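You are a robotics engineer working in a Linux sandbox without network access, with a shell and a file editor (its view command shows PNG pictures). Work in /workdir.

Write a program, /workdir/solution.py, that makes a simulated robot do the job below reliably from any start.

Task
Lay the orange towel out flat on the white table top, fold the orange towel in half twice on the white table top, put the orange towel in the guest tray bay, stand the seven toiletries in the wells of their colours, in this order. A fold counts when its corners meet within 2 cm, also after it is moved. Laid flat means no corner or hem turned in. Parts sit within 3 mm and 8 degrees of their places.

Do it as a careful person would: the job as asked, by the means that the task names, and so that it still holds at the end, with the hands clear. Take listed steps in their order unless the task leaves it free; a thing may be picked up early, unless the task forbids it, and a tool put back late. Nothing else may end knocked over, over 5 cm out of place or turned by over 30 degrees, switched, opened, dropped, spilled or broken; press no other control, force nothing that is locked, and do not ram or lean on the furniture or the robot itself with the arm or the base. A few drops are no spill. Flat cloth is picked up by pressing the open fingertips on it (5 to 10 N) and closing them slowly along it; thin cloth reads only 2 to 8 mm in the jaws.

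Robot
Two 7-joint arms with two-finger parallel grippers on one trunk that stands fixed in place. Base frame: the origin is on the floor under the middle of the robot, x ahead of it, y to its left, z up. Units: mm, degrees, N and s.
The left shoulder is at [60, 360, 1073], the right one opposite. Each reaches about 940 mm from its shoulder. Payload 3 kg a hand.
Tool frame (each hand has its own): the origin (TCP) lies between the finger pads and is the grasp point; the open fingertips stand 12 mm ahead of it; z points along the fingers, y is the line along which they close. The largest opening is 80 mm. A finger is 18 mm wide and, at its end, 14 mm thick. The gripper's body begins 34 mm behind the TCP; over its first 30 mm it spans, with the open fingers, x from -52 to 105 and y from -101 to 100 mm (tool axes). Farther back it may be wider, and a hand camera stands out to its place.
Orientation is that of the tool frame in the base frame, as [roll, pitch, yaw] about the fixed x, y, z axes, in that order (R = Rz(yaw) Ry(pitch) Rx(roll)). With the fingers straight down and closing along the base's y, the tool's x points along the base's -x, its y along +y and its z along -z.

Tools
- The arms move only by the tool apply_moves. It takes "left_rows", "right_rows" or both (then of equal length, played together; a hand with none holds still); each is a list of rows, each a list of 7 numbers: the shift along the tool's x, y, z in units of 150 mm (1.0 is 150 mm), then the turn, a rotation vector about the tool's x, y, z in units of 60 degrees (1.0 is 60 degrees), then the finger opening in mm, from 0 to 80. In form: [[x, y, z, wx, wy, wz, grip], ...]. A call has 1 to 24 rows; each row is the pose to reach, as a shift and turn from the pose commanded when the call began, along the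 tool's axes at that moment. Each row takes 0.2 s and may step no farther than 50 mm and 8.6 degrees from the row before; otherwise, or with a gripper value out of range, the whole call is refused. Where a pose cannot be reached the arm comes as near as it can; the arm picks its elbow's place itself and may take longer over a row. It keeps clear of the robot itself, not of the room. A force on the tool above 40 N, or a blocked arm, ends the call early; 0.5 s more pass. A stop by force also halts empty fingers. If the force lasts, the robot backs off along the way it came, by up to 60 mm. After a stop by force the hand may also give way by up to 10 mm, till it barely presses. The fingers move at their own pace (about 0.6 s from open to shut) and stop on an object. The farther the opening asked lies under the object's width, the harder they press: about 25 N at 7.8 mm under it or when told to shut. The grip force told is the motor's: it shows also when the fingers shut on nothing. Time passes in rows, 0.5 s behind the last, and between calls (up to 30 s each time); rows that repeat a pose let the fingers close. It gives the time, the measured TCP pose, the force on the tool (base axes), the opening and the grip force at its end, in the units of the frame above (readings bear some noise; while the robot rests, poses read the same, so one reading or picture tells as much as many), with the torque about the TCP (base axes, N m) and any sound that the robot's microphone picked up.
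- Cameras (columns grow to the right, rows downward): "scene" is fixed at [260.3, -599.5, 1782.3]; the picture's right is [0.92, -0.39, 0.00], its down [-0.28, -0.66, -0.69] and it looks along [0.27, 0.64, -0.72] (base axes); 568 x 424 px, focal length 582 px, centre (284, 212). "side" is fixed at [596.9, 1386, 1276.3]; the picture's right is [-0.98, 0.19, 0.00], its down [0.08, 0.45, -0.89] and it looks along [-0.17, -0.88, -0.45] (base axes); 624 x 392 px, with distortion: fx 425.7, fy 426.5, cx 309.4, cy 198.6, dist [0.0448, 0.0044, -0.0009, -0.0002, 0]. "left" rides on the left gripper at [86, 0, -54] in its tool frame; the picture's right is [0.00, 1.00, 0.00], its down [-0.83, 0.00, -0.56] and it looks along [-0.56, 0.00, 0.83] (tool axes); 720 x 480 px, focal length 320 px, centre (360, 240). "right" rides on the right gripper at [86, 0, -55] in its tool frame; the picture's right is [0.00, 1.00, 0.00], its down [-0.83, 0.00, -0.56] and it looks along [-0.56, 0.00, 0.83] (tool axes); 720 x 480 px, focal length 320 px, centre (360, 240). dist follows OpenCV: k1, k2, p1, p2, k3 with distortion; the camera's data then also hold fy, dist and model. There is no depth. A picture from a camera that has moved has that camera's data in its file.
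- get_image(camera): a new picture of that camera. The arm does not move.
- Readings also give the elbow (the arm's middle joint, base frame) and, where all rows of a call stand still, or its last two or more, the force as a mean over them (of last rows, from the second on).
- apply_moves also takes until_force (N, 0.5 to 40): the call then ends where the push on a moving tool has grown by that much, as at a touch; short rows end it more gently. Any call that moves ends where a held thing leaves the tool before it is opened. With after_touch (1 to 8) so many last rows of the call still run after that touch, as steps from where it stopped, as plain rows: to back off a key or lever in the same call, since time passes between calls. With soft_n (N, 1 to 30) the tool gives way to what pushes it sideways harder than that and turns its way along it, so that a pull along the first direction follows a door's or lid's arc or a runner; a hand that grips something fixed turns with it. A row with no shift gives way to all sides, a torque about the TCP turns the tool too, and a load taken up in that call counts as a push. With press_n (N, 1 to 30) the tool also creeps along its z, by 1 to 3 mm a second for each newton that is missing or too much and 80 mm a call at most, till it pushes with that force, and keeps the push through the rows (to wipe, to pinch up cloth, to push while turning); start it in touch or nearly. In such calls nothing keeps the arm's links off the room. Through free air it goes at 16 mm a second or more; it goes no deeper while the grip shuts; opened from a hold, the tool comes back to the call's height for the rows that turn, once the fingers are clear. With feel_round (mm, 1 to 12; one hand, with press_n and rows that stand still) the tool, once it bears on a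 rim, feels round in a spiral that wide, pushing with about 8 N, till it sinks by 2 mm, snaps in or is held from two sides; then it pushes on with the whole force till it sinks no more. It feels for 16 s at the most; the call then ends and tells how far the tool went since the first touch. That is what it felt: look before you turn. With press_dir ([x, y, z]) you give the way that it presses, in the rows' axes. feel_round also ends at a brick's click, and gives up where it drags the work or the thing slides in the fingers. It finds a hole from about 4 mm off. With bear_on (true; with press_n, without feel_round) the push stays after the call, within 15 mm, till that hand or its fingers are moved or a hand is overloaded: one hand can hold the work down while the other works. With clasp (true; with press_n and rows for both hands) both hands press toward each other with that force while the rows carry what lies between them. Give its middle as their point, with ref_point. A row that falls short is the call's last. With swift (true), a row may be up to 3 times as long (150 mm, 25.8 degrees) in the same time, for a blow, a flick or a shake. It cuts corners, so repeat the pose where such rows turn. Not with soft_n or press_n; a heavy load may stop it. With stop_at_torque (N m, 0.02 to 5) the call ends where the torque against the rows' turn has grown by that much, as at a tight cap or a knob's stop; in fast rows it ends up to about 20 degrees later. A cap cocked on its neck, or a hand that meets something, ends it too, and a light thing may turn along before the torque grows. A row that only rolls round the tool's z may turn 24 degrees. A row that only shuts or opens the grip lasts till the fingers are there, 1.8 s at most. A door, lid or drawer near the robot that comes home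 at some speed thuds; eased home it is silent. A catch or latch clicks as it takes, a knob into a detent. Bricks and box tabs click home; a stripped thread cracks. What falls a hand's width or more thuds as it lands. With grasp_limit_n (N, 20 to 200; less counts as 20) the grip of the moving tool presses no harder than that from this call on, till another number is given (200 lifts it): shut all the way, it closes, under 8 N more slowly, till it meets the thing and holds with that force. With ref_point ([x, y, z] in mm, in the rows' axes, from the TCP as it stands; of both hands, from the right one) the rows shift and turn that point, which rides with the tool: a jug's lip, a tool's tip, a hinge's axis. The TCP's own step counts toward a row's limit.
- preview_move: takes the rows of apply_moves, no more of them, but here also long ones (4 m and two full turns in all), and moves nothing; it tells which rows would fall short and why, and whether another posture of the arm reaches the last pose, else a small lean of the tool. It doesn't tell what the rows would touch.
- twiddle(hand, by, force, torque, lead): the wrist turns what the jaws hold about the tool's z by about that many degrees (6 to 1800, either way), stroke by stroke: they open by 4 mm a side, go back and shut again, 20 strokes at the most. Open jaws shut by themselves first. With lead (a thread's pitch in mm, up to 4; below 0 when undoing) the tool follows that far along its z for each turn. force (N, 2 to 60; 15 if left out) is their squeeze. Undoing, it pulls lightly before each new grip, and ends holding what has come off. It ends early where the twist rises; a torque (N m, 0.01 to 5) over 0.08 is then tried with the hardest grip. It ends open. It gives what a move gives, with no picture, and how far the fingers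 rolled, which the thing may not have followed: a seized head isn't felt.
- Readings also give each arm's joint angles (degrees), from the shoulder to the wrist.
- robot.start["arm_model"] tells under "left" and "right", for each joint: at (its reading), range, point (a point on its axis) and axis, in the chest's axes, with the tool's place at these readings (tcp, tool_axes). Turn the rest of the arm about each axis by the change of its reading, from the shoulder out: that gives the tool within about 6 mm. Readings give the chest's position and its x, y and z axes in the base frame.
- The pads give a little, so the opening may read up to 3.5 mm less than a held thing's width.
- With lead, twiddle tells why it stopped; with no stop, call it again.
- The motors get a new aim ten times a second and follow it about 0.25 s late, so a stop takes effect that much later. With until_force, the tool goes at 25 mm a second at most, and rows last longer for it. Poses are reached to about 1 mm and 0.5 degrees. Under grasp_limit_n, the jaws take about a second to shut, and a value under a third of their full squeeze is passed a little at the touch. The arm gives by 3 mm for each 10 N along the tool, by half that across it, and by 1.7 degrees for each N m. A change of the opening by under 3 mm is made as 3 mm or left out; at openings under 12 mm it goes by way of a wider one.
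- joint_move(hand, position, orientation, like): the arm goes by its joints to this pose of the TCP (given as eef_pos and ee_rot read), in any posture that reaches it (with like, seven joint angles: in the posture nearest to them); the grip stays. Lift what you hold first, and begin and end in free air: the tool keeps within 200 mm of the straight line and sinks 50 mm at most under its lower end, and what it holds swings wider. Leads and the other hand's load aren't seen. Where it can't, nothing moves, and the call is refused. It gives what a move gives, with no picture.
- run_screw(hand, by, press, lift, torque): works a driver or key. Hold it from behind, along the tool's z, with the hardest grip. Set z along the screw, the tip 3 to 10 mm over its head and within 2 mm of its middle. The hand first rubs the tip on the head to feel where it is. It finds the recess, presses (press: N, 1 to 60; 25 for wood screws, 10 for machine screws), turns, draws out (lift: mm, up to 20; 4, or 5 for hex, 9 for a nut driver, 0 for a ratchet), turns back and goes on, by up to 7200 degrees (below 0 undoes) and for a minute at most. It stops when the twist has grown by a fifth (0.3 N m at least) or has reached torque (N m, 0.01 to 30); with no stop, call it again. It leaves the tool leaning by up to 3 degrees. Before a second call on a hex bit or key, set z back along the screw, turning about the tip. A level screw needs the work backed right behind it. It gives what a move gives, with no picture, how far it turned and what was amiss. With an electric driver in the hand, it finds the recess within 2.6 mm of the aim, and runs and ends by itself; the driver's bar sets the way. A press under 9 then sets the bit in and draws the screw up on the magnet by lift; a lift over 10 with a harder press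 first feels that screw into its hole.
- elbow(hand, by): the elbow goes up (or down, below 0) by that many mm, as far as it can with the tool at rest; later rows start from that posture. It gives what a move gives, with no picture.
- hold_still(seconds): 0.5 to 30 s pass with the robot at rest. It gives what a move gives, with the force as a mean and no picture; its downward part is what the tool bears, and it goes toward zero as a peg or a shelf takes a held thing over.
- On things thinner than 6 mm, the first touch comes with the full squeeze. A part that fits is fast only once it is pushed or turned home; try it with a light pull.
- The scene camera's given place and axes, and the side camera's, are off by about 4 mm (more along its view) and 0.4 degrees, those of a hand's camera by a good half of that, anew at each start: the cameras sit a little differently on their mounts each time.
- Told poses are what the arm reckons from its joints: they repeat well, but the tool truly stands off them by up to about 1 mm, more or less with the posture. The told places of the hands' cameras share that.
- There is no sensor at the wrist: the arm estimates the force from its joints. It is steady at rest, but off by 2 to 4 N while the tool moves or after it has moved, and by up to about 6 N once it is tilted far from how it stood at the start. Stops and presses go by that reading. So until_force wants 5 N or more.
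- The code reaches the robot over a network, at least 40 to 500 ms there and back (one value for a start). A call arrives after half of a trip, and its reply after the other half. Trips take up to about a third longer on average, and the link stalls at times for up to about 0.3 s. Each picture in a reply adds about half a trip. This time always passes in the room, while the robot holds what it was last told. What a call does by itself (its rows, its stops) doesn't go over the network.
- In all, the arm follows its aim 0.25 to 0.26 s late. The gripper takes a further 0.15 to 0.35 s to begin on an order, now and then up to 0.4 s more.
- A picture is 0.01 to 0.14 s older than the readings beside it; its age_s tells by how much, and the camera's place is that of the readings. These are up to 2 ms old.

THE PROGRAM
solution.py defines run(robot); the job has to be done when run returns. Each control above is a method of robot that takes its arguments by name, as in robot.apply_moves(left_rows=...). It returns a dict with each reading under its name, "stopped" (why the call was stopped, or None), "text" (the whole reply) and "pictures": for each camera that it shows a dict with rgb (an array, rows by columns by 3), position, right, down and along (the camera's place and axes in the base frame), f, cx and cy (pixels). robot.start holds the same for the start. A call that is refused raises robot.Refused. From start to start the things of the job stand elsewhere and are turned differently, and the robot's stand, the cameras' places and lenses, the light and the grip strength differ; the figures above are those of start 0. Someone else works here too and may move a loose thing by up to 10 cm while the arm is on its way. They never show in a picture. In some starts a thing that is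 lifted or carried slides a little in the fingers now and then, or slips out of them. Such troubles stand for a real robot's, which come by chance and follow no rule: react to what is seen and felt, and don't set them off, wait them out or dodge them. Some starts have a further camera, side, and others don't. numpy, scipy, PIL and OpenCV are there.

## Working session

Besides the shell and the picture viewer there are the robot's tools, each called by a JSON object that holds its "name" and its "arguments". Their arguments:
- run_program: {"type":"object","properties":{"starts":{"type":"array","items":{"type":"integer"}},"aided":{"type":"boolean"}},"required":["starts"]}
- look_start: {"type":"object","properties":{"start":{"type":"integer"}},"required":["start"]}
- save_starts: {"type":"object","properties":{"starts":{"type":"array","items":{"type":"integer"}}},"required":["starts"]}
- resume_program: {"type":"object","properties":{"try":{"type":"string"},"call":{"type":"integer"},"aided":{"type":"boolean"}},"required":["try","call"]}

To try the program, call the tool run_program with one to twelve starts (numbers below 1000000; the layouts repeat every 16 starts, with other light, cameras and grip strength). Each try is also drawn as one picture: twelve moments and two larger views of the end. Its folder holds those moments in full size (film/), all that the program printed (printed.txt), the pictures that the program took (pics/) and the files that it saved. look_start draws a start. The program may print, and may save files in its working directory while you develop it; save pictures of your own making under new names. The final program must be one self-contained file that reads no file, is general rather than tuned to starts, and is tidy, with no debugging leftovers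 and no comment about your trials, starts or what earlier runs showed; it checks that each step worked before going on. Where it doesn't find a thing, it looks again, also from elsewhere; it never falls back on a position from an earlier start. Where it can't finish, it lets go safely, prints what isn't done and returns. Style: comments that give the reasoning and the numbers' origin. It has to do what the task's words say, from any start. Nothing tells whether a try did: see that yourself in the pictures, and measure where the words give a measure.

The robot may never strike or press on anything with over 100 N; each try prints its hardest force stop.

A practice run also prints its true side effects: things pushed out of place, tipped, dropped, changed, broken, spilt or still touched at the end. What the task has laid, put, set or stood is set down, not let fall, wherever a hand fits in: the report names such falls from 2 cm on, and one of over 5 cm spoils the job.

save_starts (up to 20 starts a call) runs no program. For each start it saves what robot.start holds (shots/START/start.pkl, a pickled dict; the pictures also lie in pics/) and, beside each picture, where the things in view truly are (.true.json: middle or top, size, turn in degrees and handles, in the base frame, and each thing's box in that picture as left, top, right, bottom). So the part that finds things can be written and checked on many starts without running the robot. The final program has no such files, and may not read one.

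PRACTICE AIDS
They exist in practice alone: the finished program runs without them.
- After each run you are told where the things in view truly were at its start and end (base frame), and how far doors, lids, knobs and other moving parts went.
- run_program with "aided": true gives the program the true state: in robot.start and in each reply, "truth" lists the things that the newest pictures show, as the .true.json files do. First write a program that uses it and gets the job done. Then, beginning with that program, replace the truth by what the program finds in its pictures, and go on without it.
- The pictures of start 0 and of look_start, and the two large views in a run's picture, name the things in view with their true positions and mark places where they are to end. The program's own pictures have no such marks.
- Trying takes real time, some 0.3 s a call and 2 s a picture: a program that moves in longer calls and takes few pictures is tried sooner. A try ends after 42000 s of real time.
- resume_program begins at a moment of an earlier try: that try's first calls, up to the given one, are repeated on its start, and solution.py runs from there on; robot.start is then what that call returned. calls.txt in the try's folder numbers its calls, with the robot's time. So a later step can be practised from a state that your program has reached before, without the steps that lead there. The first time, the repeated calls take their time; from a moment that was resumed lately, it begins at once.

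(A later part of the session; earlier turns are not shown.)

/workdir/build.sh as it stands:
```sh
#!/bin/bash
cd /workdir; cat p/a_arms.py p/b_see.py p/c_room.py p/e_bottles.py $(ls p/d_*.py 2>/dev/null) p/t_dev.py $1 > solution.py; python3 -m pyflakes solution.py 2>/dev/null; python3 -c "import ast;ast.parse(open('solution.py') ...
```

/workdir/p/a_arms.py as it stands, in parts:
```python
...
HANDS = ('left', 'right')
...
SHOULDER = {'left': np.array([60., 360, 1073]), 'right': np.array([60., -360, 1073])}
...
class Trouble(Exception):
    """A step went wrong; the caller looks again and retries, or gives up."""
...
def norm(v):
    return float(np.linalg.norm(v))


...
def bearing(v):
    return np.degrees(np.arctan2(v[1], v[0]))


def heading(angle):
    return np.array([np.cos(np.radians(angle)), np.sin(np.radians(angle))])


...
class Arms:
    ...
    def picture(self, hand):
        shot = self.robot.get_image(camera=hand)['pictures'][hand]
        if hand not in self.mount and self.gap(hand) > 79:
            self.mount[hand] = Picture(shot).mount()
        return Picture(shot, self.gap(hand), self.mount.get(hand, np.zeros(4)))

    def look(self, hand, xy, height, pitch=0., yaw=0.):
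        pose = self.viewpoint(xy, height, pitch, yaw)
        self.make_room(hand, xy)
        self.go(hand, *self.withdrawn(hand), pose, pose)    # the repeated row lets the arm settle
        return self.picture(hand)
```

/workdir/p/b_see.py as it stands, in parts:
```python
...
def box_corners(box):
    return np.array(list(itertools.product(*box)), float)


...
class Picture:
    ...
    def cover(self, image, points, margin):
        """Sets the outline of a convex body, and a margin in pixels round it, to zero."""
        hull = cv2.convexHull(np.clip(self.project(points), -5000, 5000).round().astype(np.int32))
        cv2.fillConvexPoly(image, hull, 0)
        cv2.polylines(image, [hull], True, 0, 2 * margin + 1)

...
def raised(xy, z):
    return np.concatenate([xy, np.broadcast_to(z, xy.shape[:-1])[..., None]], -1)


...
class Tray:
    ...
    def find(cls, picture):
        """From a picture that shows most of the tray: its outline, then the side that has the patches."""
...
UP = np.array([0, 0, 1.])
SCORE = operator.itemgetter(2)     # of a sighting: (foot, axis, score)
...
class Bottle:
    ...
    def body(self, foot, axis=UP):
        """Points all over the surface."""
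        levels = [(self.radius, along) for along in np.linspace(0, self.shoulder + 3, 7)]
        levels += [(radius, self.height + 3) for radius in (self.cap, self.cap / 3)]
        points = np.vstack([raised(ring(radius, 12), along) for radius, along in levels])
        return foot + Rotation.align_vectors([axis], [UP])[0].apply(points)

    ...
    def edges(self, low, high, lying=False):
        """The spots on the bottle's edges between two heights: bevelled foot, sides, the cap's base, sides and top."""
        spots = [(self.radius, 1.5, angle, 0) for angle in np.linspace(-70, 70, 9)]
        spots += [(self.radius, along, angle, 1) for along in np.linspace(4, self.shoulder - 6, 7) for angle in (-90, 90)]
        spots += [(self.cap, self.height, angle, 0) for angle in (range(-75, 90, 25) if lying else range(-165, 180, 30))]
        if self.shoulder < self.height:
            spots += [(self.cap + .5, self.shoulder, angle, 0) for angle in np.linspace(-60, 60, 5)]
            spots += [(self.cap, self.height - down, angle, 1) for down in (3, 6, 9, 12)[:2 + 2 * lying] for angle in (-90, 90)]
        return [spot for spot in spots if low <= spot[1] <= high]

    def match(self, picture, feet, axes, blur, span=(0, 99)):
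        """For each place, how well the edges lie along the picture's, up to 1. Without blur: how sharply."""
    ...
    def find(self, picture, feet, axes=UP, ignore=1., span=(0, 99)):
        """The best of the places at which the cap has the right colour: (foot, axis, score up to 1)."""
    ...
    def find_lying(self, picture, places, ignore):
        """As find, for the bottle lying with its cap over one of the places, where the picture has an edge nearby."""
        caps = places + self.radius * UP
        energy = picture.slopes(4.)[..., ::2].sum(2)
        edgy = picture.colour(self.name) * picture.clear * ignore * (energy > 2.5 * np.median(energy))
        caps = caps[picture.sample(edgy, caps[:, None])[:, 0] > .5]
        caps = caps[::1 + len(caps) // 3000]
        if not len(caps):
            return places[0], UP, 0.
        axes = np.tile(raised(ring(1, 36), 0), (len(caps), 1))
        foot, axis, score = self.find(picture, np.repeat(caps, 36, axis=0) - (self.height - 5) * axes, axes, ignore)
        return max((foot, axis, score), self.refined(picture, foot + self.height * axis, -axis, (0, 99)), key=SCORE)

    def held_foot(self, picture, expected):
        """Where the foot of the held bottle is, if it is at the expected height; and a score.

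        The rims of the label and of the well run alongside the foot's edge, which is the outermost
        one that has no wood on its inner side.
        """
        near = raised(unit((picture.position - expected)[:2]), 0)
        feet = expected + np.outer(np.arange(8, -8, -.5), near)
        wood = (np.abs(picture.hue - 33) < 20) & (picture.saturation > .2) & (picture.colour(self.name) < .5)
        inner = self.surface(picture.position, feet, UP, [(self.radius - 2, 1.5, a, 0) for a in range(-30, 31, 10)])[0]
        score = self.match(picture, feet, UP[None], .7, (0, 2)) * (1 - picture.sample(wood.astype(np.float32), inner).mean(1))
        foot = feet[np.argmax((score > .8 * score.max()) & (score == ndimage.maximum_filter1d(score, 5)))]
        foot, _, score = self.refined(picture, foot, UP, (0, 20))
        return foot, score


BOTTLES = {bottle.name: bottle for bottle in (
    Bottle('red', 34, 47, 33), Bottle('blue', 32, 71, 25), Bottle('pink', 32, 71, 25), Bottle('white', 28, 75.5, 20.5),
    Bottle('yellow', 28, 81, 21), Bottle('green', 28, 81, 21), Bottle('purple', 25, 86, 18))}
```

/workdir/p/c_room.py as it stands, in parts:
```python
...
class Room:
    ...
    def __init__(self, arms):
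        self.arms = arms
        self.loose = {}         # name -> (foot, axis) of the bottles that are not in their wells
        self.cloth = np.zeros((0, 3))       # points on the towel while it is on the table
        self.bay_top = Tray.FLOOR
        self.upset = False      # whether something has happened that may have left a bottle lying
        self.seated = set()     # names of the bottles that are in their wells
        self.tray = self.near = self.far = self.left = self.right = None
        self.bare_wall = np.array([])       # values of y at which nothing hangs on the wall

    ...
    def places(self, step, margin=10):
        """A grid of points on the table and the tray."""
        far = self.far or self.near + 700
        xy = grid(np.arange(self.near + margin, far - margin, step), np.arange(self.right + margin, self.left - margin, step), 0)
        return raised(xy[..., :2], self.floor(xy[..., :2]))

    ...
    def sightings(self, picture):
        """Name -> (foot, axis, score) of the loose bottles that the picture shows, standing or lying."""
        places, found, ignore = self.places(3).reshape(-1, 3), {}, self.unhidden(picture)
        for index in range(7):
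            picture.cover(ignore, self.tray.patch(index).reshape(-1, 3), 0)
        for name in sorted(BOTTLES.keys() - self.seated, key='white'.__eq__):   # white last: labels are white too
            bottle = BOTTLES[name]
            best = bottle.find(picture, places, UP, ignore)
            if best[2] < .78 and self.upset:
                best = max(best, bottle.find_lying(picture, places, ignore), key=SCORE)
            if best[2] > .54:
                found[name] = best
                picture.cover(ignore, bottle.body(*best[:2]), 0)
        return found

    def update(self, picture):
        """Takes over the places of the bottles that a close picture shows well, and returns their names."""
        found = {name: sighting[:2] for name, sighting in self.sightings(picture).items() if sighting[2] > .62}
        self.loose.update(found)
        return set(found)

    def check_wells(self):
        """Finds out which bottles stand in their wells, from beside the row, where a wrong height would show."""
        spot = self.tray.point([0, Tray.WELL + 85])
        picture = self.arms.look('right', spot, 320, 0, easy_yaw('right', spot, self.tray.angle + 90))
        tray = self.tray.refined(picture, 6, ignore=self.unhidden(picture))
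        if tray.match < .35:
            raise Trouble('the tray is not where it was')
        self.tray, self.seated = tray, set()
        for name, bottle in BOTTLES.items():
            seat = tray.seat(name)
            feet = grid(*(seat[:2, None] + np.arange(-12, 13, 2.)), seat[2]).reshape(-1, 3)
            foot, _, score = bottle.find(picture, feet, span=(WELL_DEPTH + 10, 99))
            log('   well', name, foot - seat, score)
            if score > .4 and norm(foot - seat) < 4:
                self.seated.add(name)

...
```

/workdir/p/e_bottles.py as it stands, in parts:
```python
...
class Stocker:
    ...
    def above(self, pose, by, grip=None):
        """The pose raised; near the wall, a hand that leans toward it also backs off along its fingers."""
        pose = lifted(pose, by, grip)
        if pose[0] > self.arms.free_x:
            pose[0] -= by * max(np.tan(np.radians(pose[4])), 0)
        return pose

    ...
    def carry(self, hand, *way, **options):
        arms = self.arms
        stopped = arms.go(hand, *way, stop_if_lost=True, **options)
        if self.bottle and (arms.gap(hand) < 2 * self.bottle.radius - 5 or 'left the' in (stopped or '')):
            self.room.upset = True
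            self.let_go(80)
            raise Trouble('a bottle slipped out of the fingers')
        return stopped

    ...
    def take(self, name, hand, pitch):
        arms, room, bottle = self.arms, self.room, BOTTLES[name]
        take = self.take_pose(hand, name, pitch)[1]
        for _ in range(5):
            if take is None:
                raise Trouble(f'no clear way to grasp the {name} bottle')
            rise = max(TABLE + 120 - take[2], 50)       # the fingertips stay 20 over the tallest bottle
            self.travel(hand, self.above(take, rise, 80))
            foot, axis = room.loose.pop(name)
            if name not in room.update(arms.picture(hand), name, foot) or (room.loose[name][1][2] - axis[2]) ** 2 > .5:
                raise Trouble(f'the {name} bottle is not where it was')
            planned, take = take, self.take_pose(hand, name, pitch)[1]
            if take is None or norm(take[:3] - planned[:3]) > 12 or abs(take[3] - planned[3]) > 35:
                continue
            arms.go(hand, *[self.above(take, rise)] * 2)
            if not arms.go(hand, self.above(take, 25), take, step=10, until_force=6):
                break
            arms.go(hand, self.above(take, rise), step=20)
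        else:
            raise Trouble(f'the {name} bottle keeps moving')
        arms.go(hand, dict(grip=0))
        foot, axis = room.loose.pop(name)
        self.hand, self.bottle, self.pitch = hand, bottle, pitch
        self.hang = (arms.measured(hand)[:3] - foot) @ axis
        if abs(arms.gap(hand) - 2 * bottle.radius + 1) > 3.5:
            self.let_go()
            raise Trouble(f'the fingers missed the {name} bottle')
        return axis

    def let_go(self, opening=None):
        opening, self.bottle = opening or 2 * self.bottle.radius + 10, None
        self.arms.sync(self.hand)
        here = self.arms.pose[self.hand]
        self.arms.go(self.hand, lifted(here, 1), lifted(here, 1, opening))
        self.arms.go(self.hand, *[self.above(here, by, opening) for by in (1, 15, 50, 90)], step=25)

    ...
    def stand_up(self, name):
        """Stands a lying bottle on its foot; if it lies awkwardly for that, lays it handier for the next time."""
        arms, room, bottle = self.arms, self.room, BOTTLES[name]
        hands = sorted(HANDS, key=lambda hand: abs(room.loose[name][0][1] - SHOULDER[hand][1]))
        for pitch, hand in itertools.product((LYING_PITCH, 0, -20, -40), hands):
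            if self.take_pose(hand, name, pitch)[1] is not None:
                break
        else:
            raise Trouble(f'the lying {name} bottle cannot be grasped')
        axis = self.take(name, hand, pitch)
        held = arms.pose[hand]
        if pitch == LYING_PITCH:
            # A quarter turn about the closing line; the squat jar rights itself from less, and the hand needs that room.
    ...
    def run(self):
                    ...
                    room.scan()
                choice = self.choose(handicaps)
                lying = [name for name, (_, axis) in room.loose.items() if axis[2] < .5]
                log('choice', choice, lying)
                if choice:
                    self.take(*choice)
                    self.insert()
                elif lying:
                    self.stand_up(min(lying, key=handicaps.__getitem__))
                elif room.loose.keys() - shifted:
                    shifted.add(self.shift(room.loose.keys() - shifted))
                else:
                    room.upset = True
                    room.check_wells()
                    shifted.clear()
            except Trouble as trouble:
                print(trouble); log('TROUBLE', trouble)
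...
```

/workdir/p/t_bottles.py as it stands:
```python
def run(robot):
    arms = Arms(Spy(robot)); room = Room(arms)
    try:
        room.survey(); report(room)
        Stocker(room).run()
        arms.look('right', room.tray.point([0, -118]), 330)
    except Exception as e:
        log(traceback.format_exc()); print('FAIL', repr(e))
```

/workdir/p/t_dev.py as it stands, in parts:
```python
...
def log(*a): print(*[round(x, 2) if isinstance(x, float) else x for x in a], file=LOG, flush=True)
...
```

View /workdir/v/m.jpg

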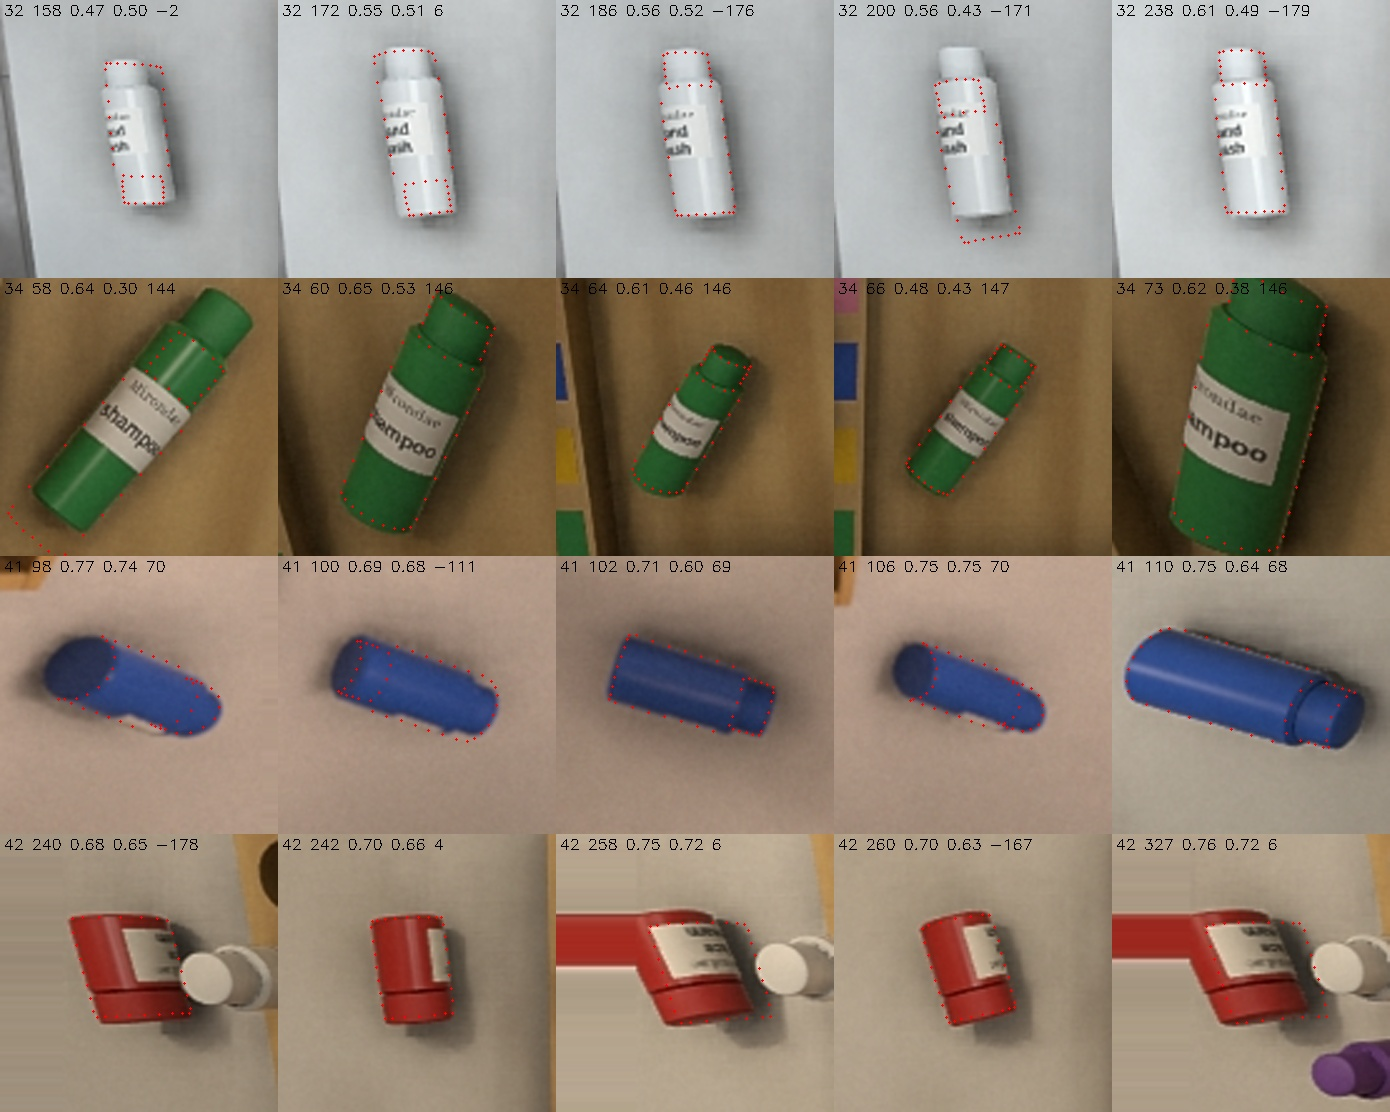

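```bash
cd /workdir && python3 - <<'EOF'
p='/workdir/p/b_see.py'; s=open(p).read()
old=s[s.index("        foot, axis, score = self.find(picture, np.repeat(caps, 36, axis=0)"):s.index("    def held_foot")]
new='''        foot, axis, _ = self.find(picture, np.repeat(caps, 36, axis=0) - (self.height - 5) * axes, axes, ignore)
        # The long sides fit well also when shifted or reversed, so the ends are searched for finely.
        along, across, turn = box_corners((np.arange(-21, 22, 1.5), np.arange(-4.5, 5, 1.5), np.arange(-9, 10, 3))).T
        middles = foot + np.outer(along + self.height / 2, axis) + np.outer(across, np.cross(UP, axis))
        axes = raised(heading(bearing(axis) + turn).T, 0)
        return max((self.find(picture, middles - way * self.height / 2 * axes, way * axes, ignore) for way in (1, -1)), key=SCORE)

'''
s=s.replace(old,new)
s=s.replace('''[:2 + 2 * lying] for angle in (-90, 90)]
''','''[:2 + 2 * lying] for angle in (-90, 90)]
        elif lying:     # the jar's lid is as wide as its body; only the seam tells the ends apart
            spots += [(self.radius, self.height - 13, angle, 0) for angle in np.linspace(-60, 60, 7)]
''')
open(p,'w').write(s)
EOF
python3 tv15.py
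```

```text
(no output)
```

View /workdir/v/m.jpg

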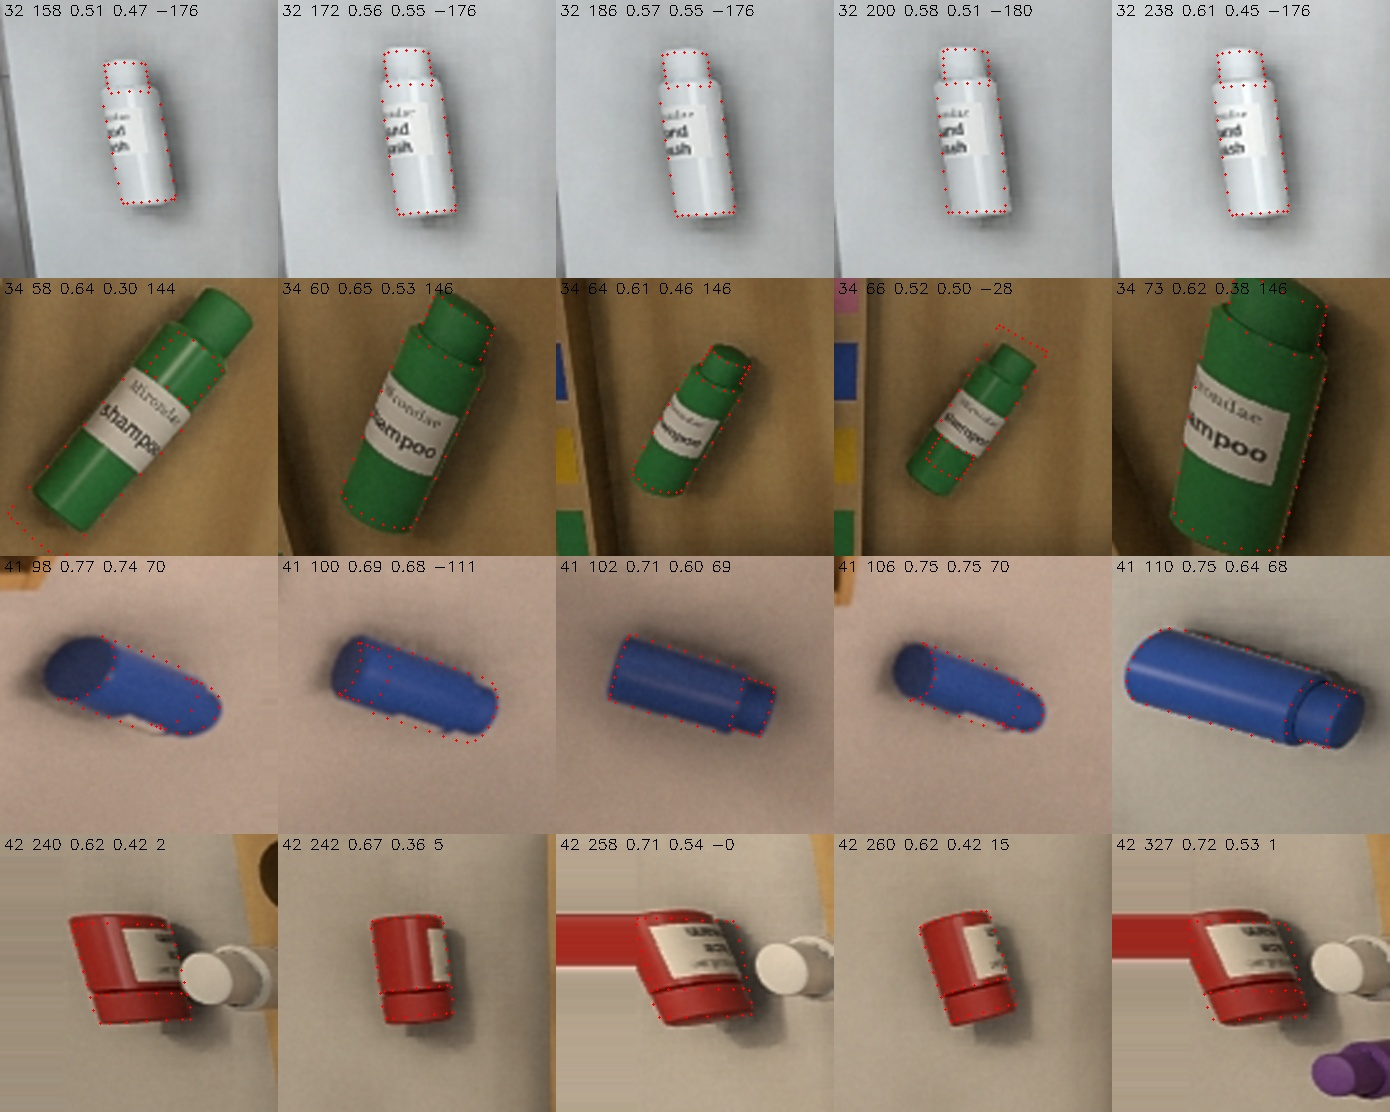

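```bash
cd /workdir && python3 - <<'EOF'
p='/workdir/p/b_see.py'; s=open(p).read()
old=s[s.index("        # The long sides fit well also"):s.index("    def held_foot")]
new='''        return self.fit_lying(picture, foot, axis)

    def fit_lying(self, picture, foot, axis, ways=(1, -1)):
        """The long sides of a lying bottle fit well also when shifted or reversed, so its ends are searched for."""
        along, across, turn = box_corners((np.arange(-24, 25, 1.5), np.arange(-9, 10, 1.5), np.arange(-12, 13, 4))).T
        middles = foot + np.outer(along + self.height / 2, axis) + np.outer(across, np.cross(UP, axis))
        axes = raised(heading(bearing(axis) + turn).T, 0)
        return max((self.find(picture, middles - way * self.height / 2 * axes, way * axes) for way in ways), key=SCORE)

'''
s=s.replace(old,new)
open(p,'w').write(s)

p='/workdir/p/c_room.py'; s=open(p).read()
s=s.replace("        self.upset = False      # whether something has happened that may have left a bottle lying\n",
"        self.upset = set()      # names of the bottles that may have fallen over\n        self.mirages = []       # places where a closer look showed no lying bottle after all\n")
s=s.replace('''            if best[2] < .78 and self.upset:
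                best = max(best, bottle.find_lying(picture, places, ignore), key=SCORE)
            if best[2] > .54:
                found[name] = best
                picture.cover(ignore, bottle.body(*best[:2]), 0)
        return found
''','''            if best[2] < .64 and name in self.upset:
                real = np.all([np.linalg.norm(places - place, axis=1) > 60 for place in self.mirages + [0]], axis=0)
                best = max(best, bottle.find_lying(picture, places[real], ignore), key=SCORE)
            if best[2] > (.54 if best[1][2] > .5 else .48):
                found[name] = best
                picture.cover(ignore, bottle.body(*best[:2]), 0)
        return found
''')
old=s[s.index("    def update(self, picture):"):s.index("    def check_wells(self):")]
new='''    def confirm(self, picture, name, ways=(1,)):
        """Corrects the places of the bottles from a close picture, which must show the named one."""
        foot, axis = self.loose.pop(name)
        standing = {n: seen[:2] for n, seen in self.sightings(picture).items() if seen[2] > .62 and seen[1][2] > .5}
        self.loose.update(standing)
        if axis[2] < .5 and name not in standing:
            *place, score = BOTTLES[name].fit_lying(picture, foot, axis, ways)
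            log('   lying', *place, score)
            if score > .45:
                self.loose[name] = tuple(place)
                return
            self.mirages.append(foot + axis * BOTTLES[name].height / 2)
        if axis[2] < .5 or name not in standing:
            raise Trouble(f'the {name} bottle is not where it was')

'''
s=s.replace(old,new)
open(p,'w').write(s)

p='/workdir/p/e_bottles.py'; s=open(p).read()
s=s.replace('''            foot, axis = room.loose.pop(name)
            if name not in room.update(arms.picture(hand), name, foot) or (room.loose[name][1][2] - axis[2]) ** 2 > .5:
                raise Trouble(f'the {name} bottle is not where it was')
''','''            room.confirm(arms.picture(hand), name)
''')
s=s.replace("            self.room.upset = True\n            self.let_go(80)","            self.room.upset.add(self.bottle.name)\n            self.let_go(80)")
s=s.replace("            self.let_go()\n            raise Trouble(f'the fingers missed","            room.upset.add(name)\n            self.let_go()\n            raise Trouble(f'the fingers missed")
s=s.replace('''                    room.upset = True
                    room.check_wells()
''','''                    room.upset, room.mirages = set(BOTTLES), []
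                    room.check_wells()
''')
s=s.replace('''        hands = sorted(HANDS, key=lambda hand: abs(room.loose[name][0][1] - SHOULDER[hand][1]))
''','''        middle = room.loose[name][0] + room.loose[name][1] * bottle.height / 2
        hands = sorted(HANDS, key=lambda hand: abs(middle[1] - SHOULDER[hand][1]))
        # Cap and foot are told apart best from straight above.
        spot = np.array([np.clip(middle[0], 360, room.far - 200), middle[1]])
        pitch = max(np.degrees(np.arctan((middle[0] - spot[0]) / 250)) - 8, -8)
        room.confirm(arms.look(hands[0], spot, 250, pitch), name, (1, -1))
''')
s=s.replace('''                    self.stand_up(min(lying, key=handicaps.__getitem__))''','''                    choice = min(lying, key=handicaps.__getitem__)
                    self.stand_up(choice)''')
open(p,'w').write(s)
EOF
./build.sh p/t_bottles.py
```

```text
(no output)
```

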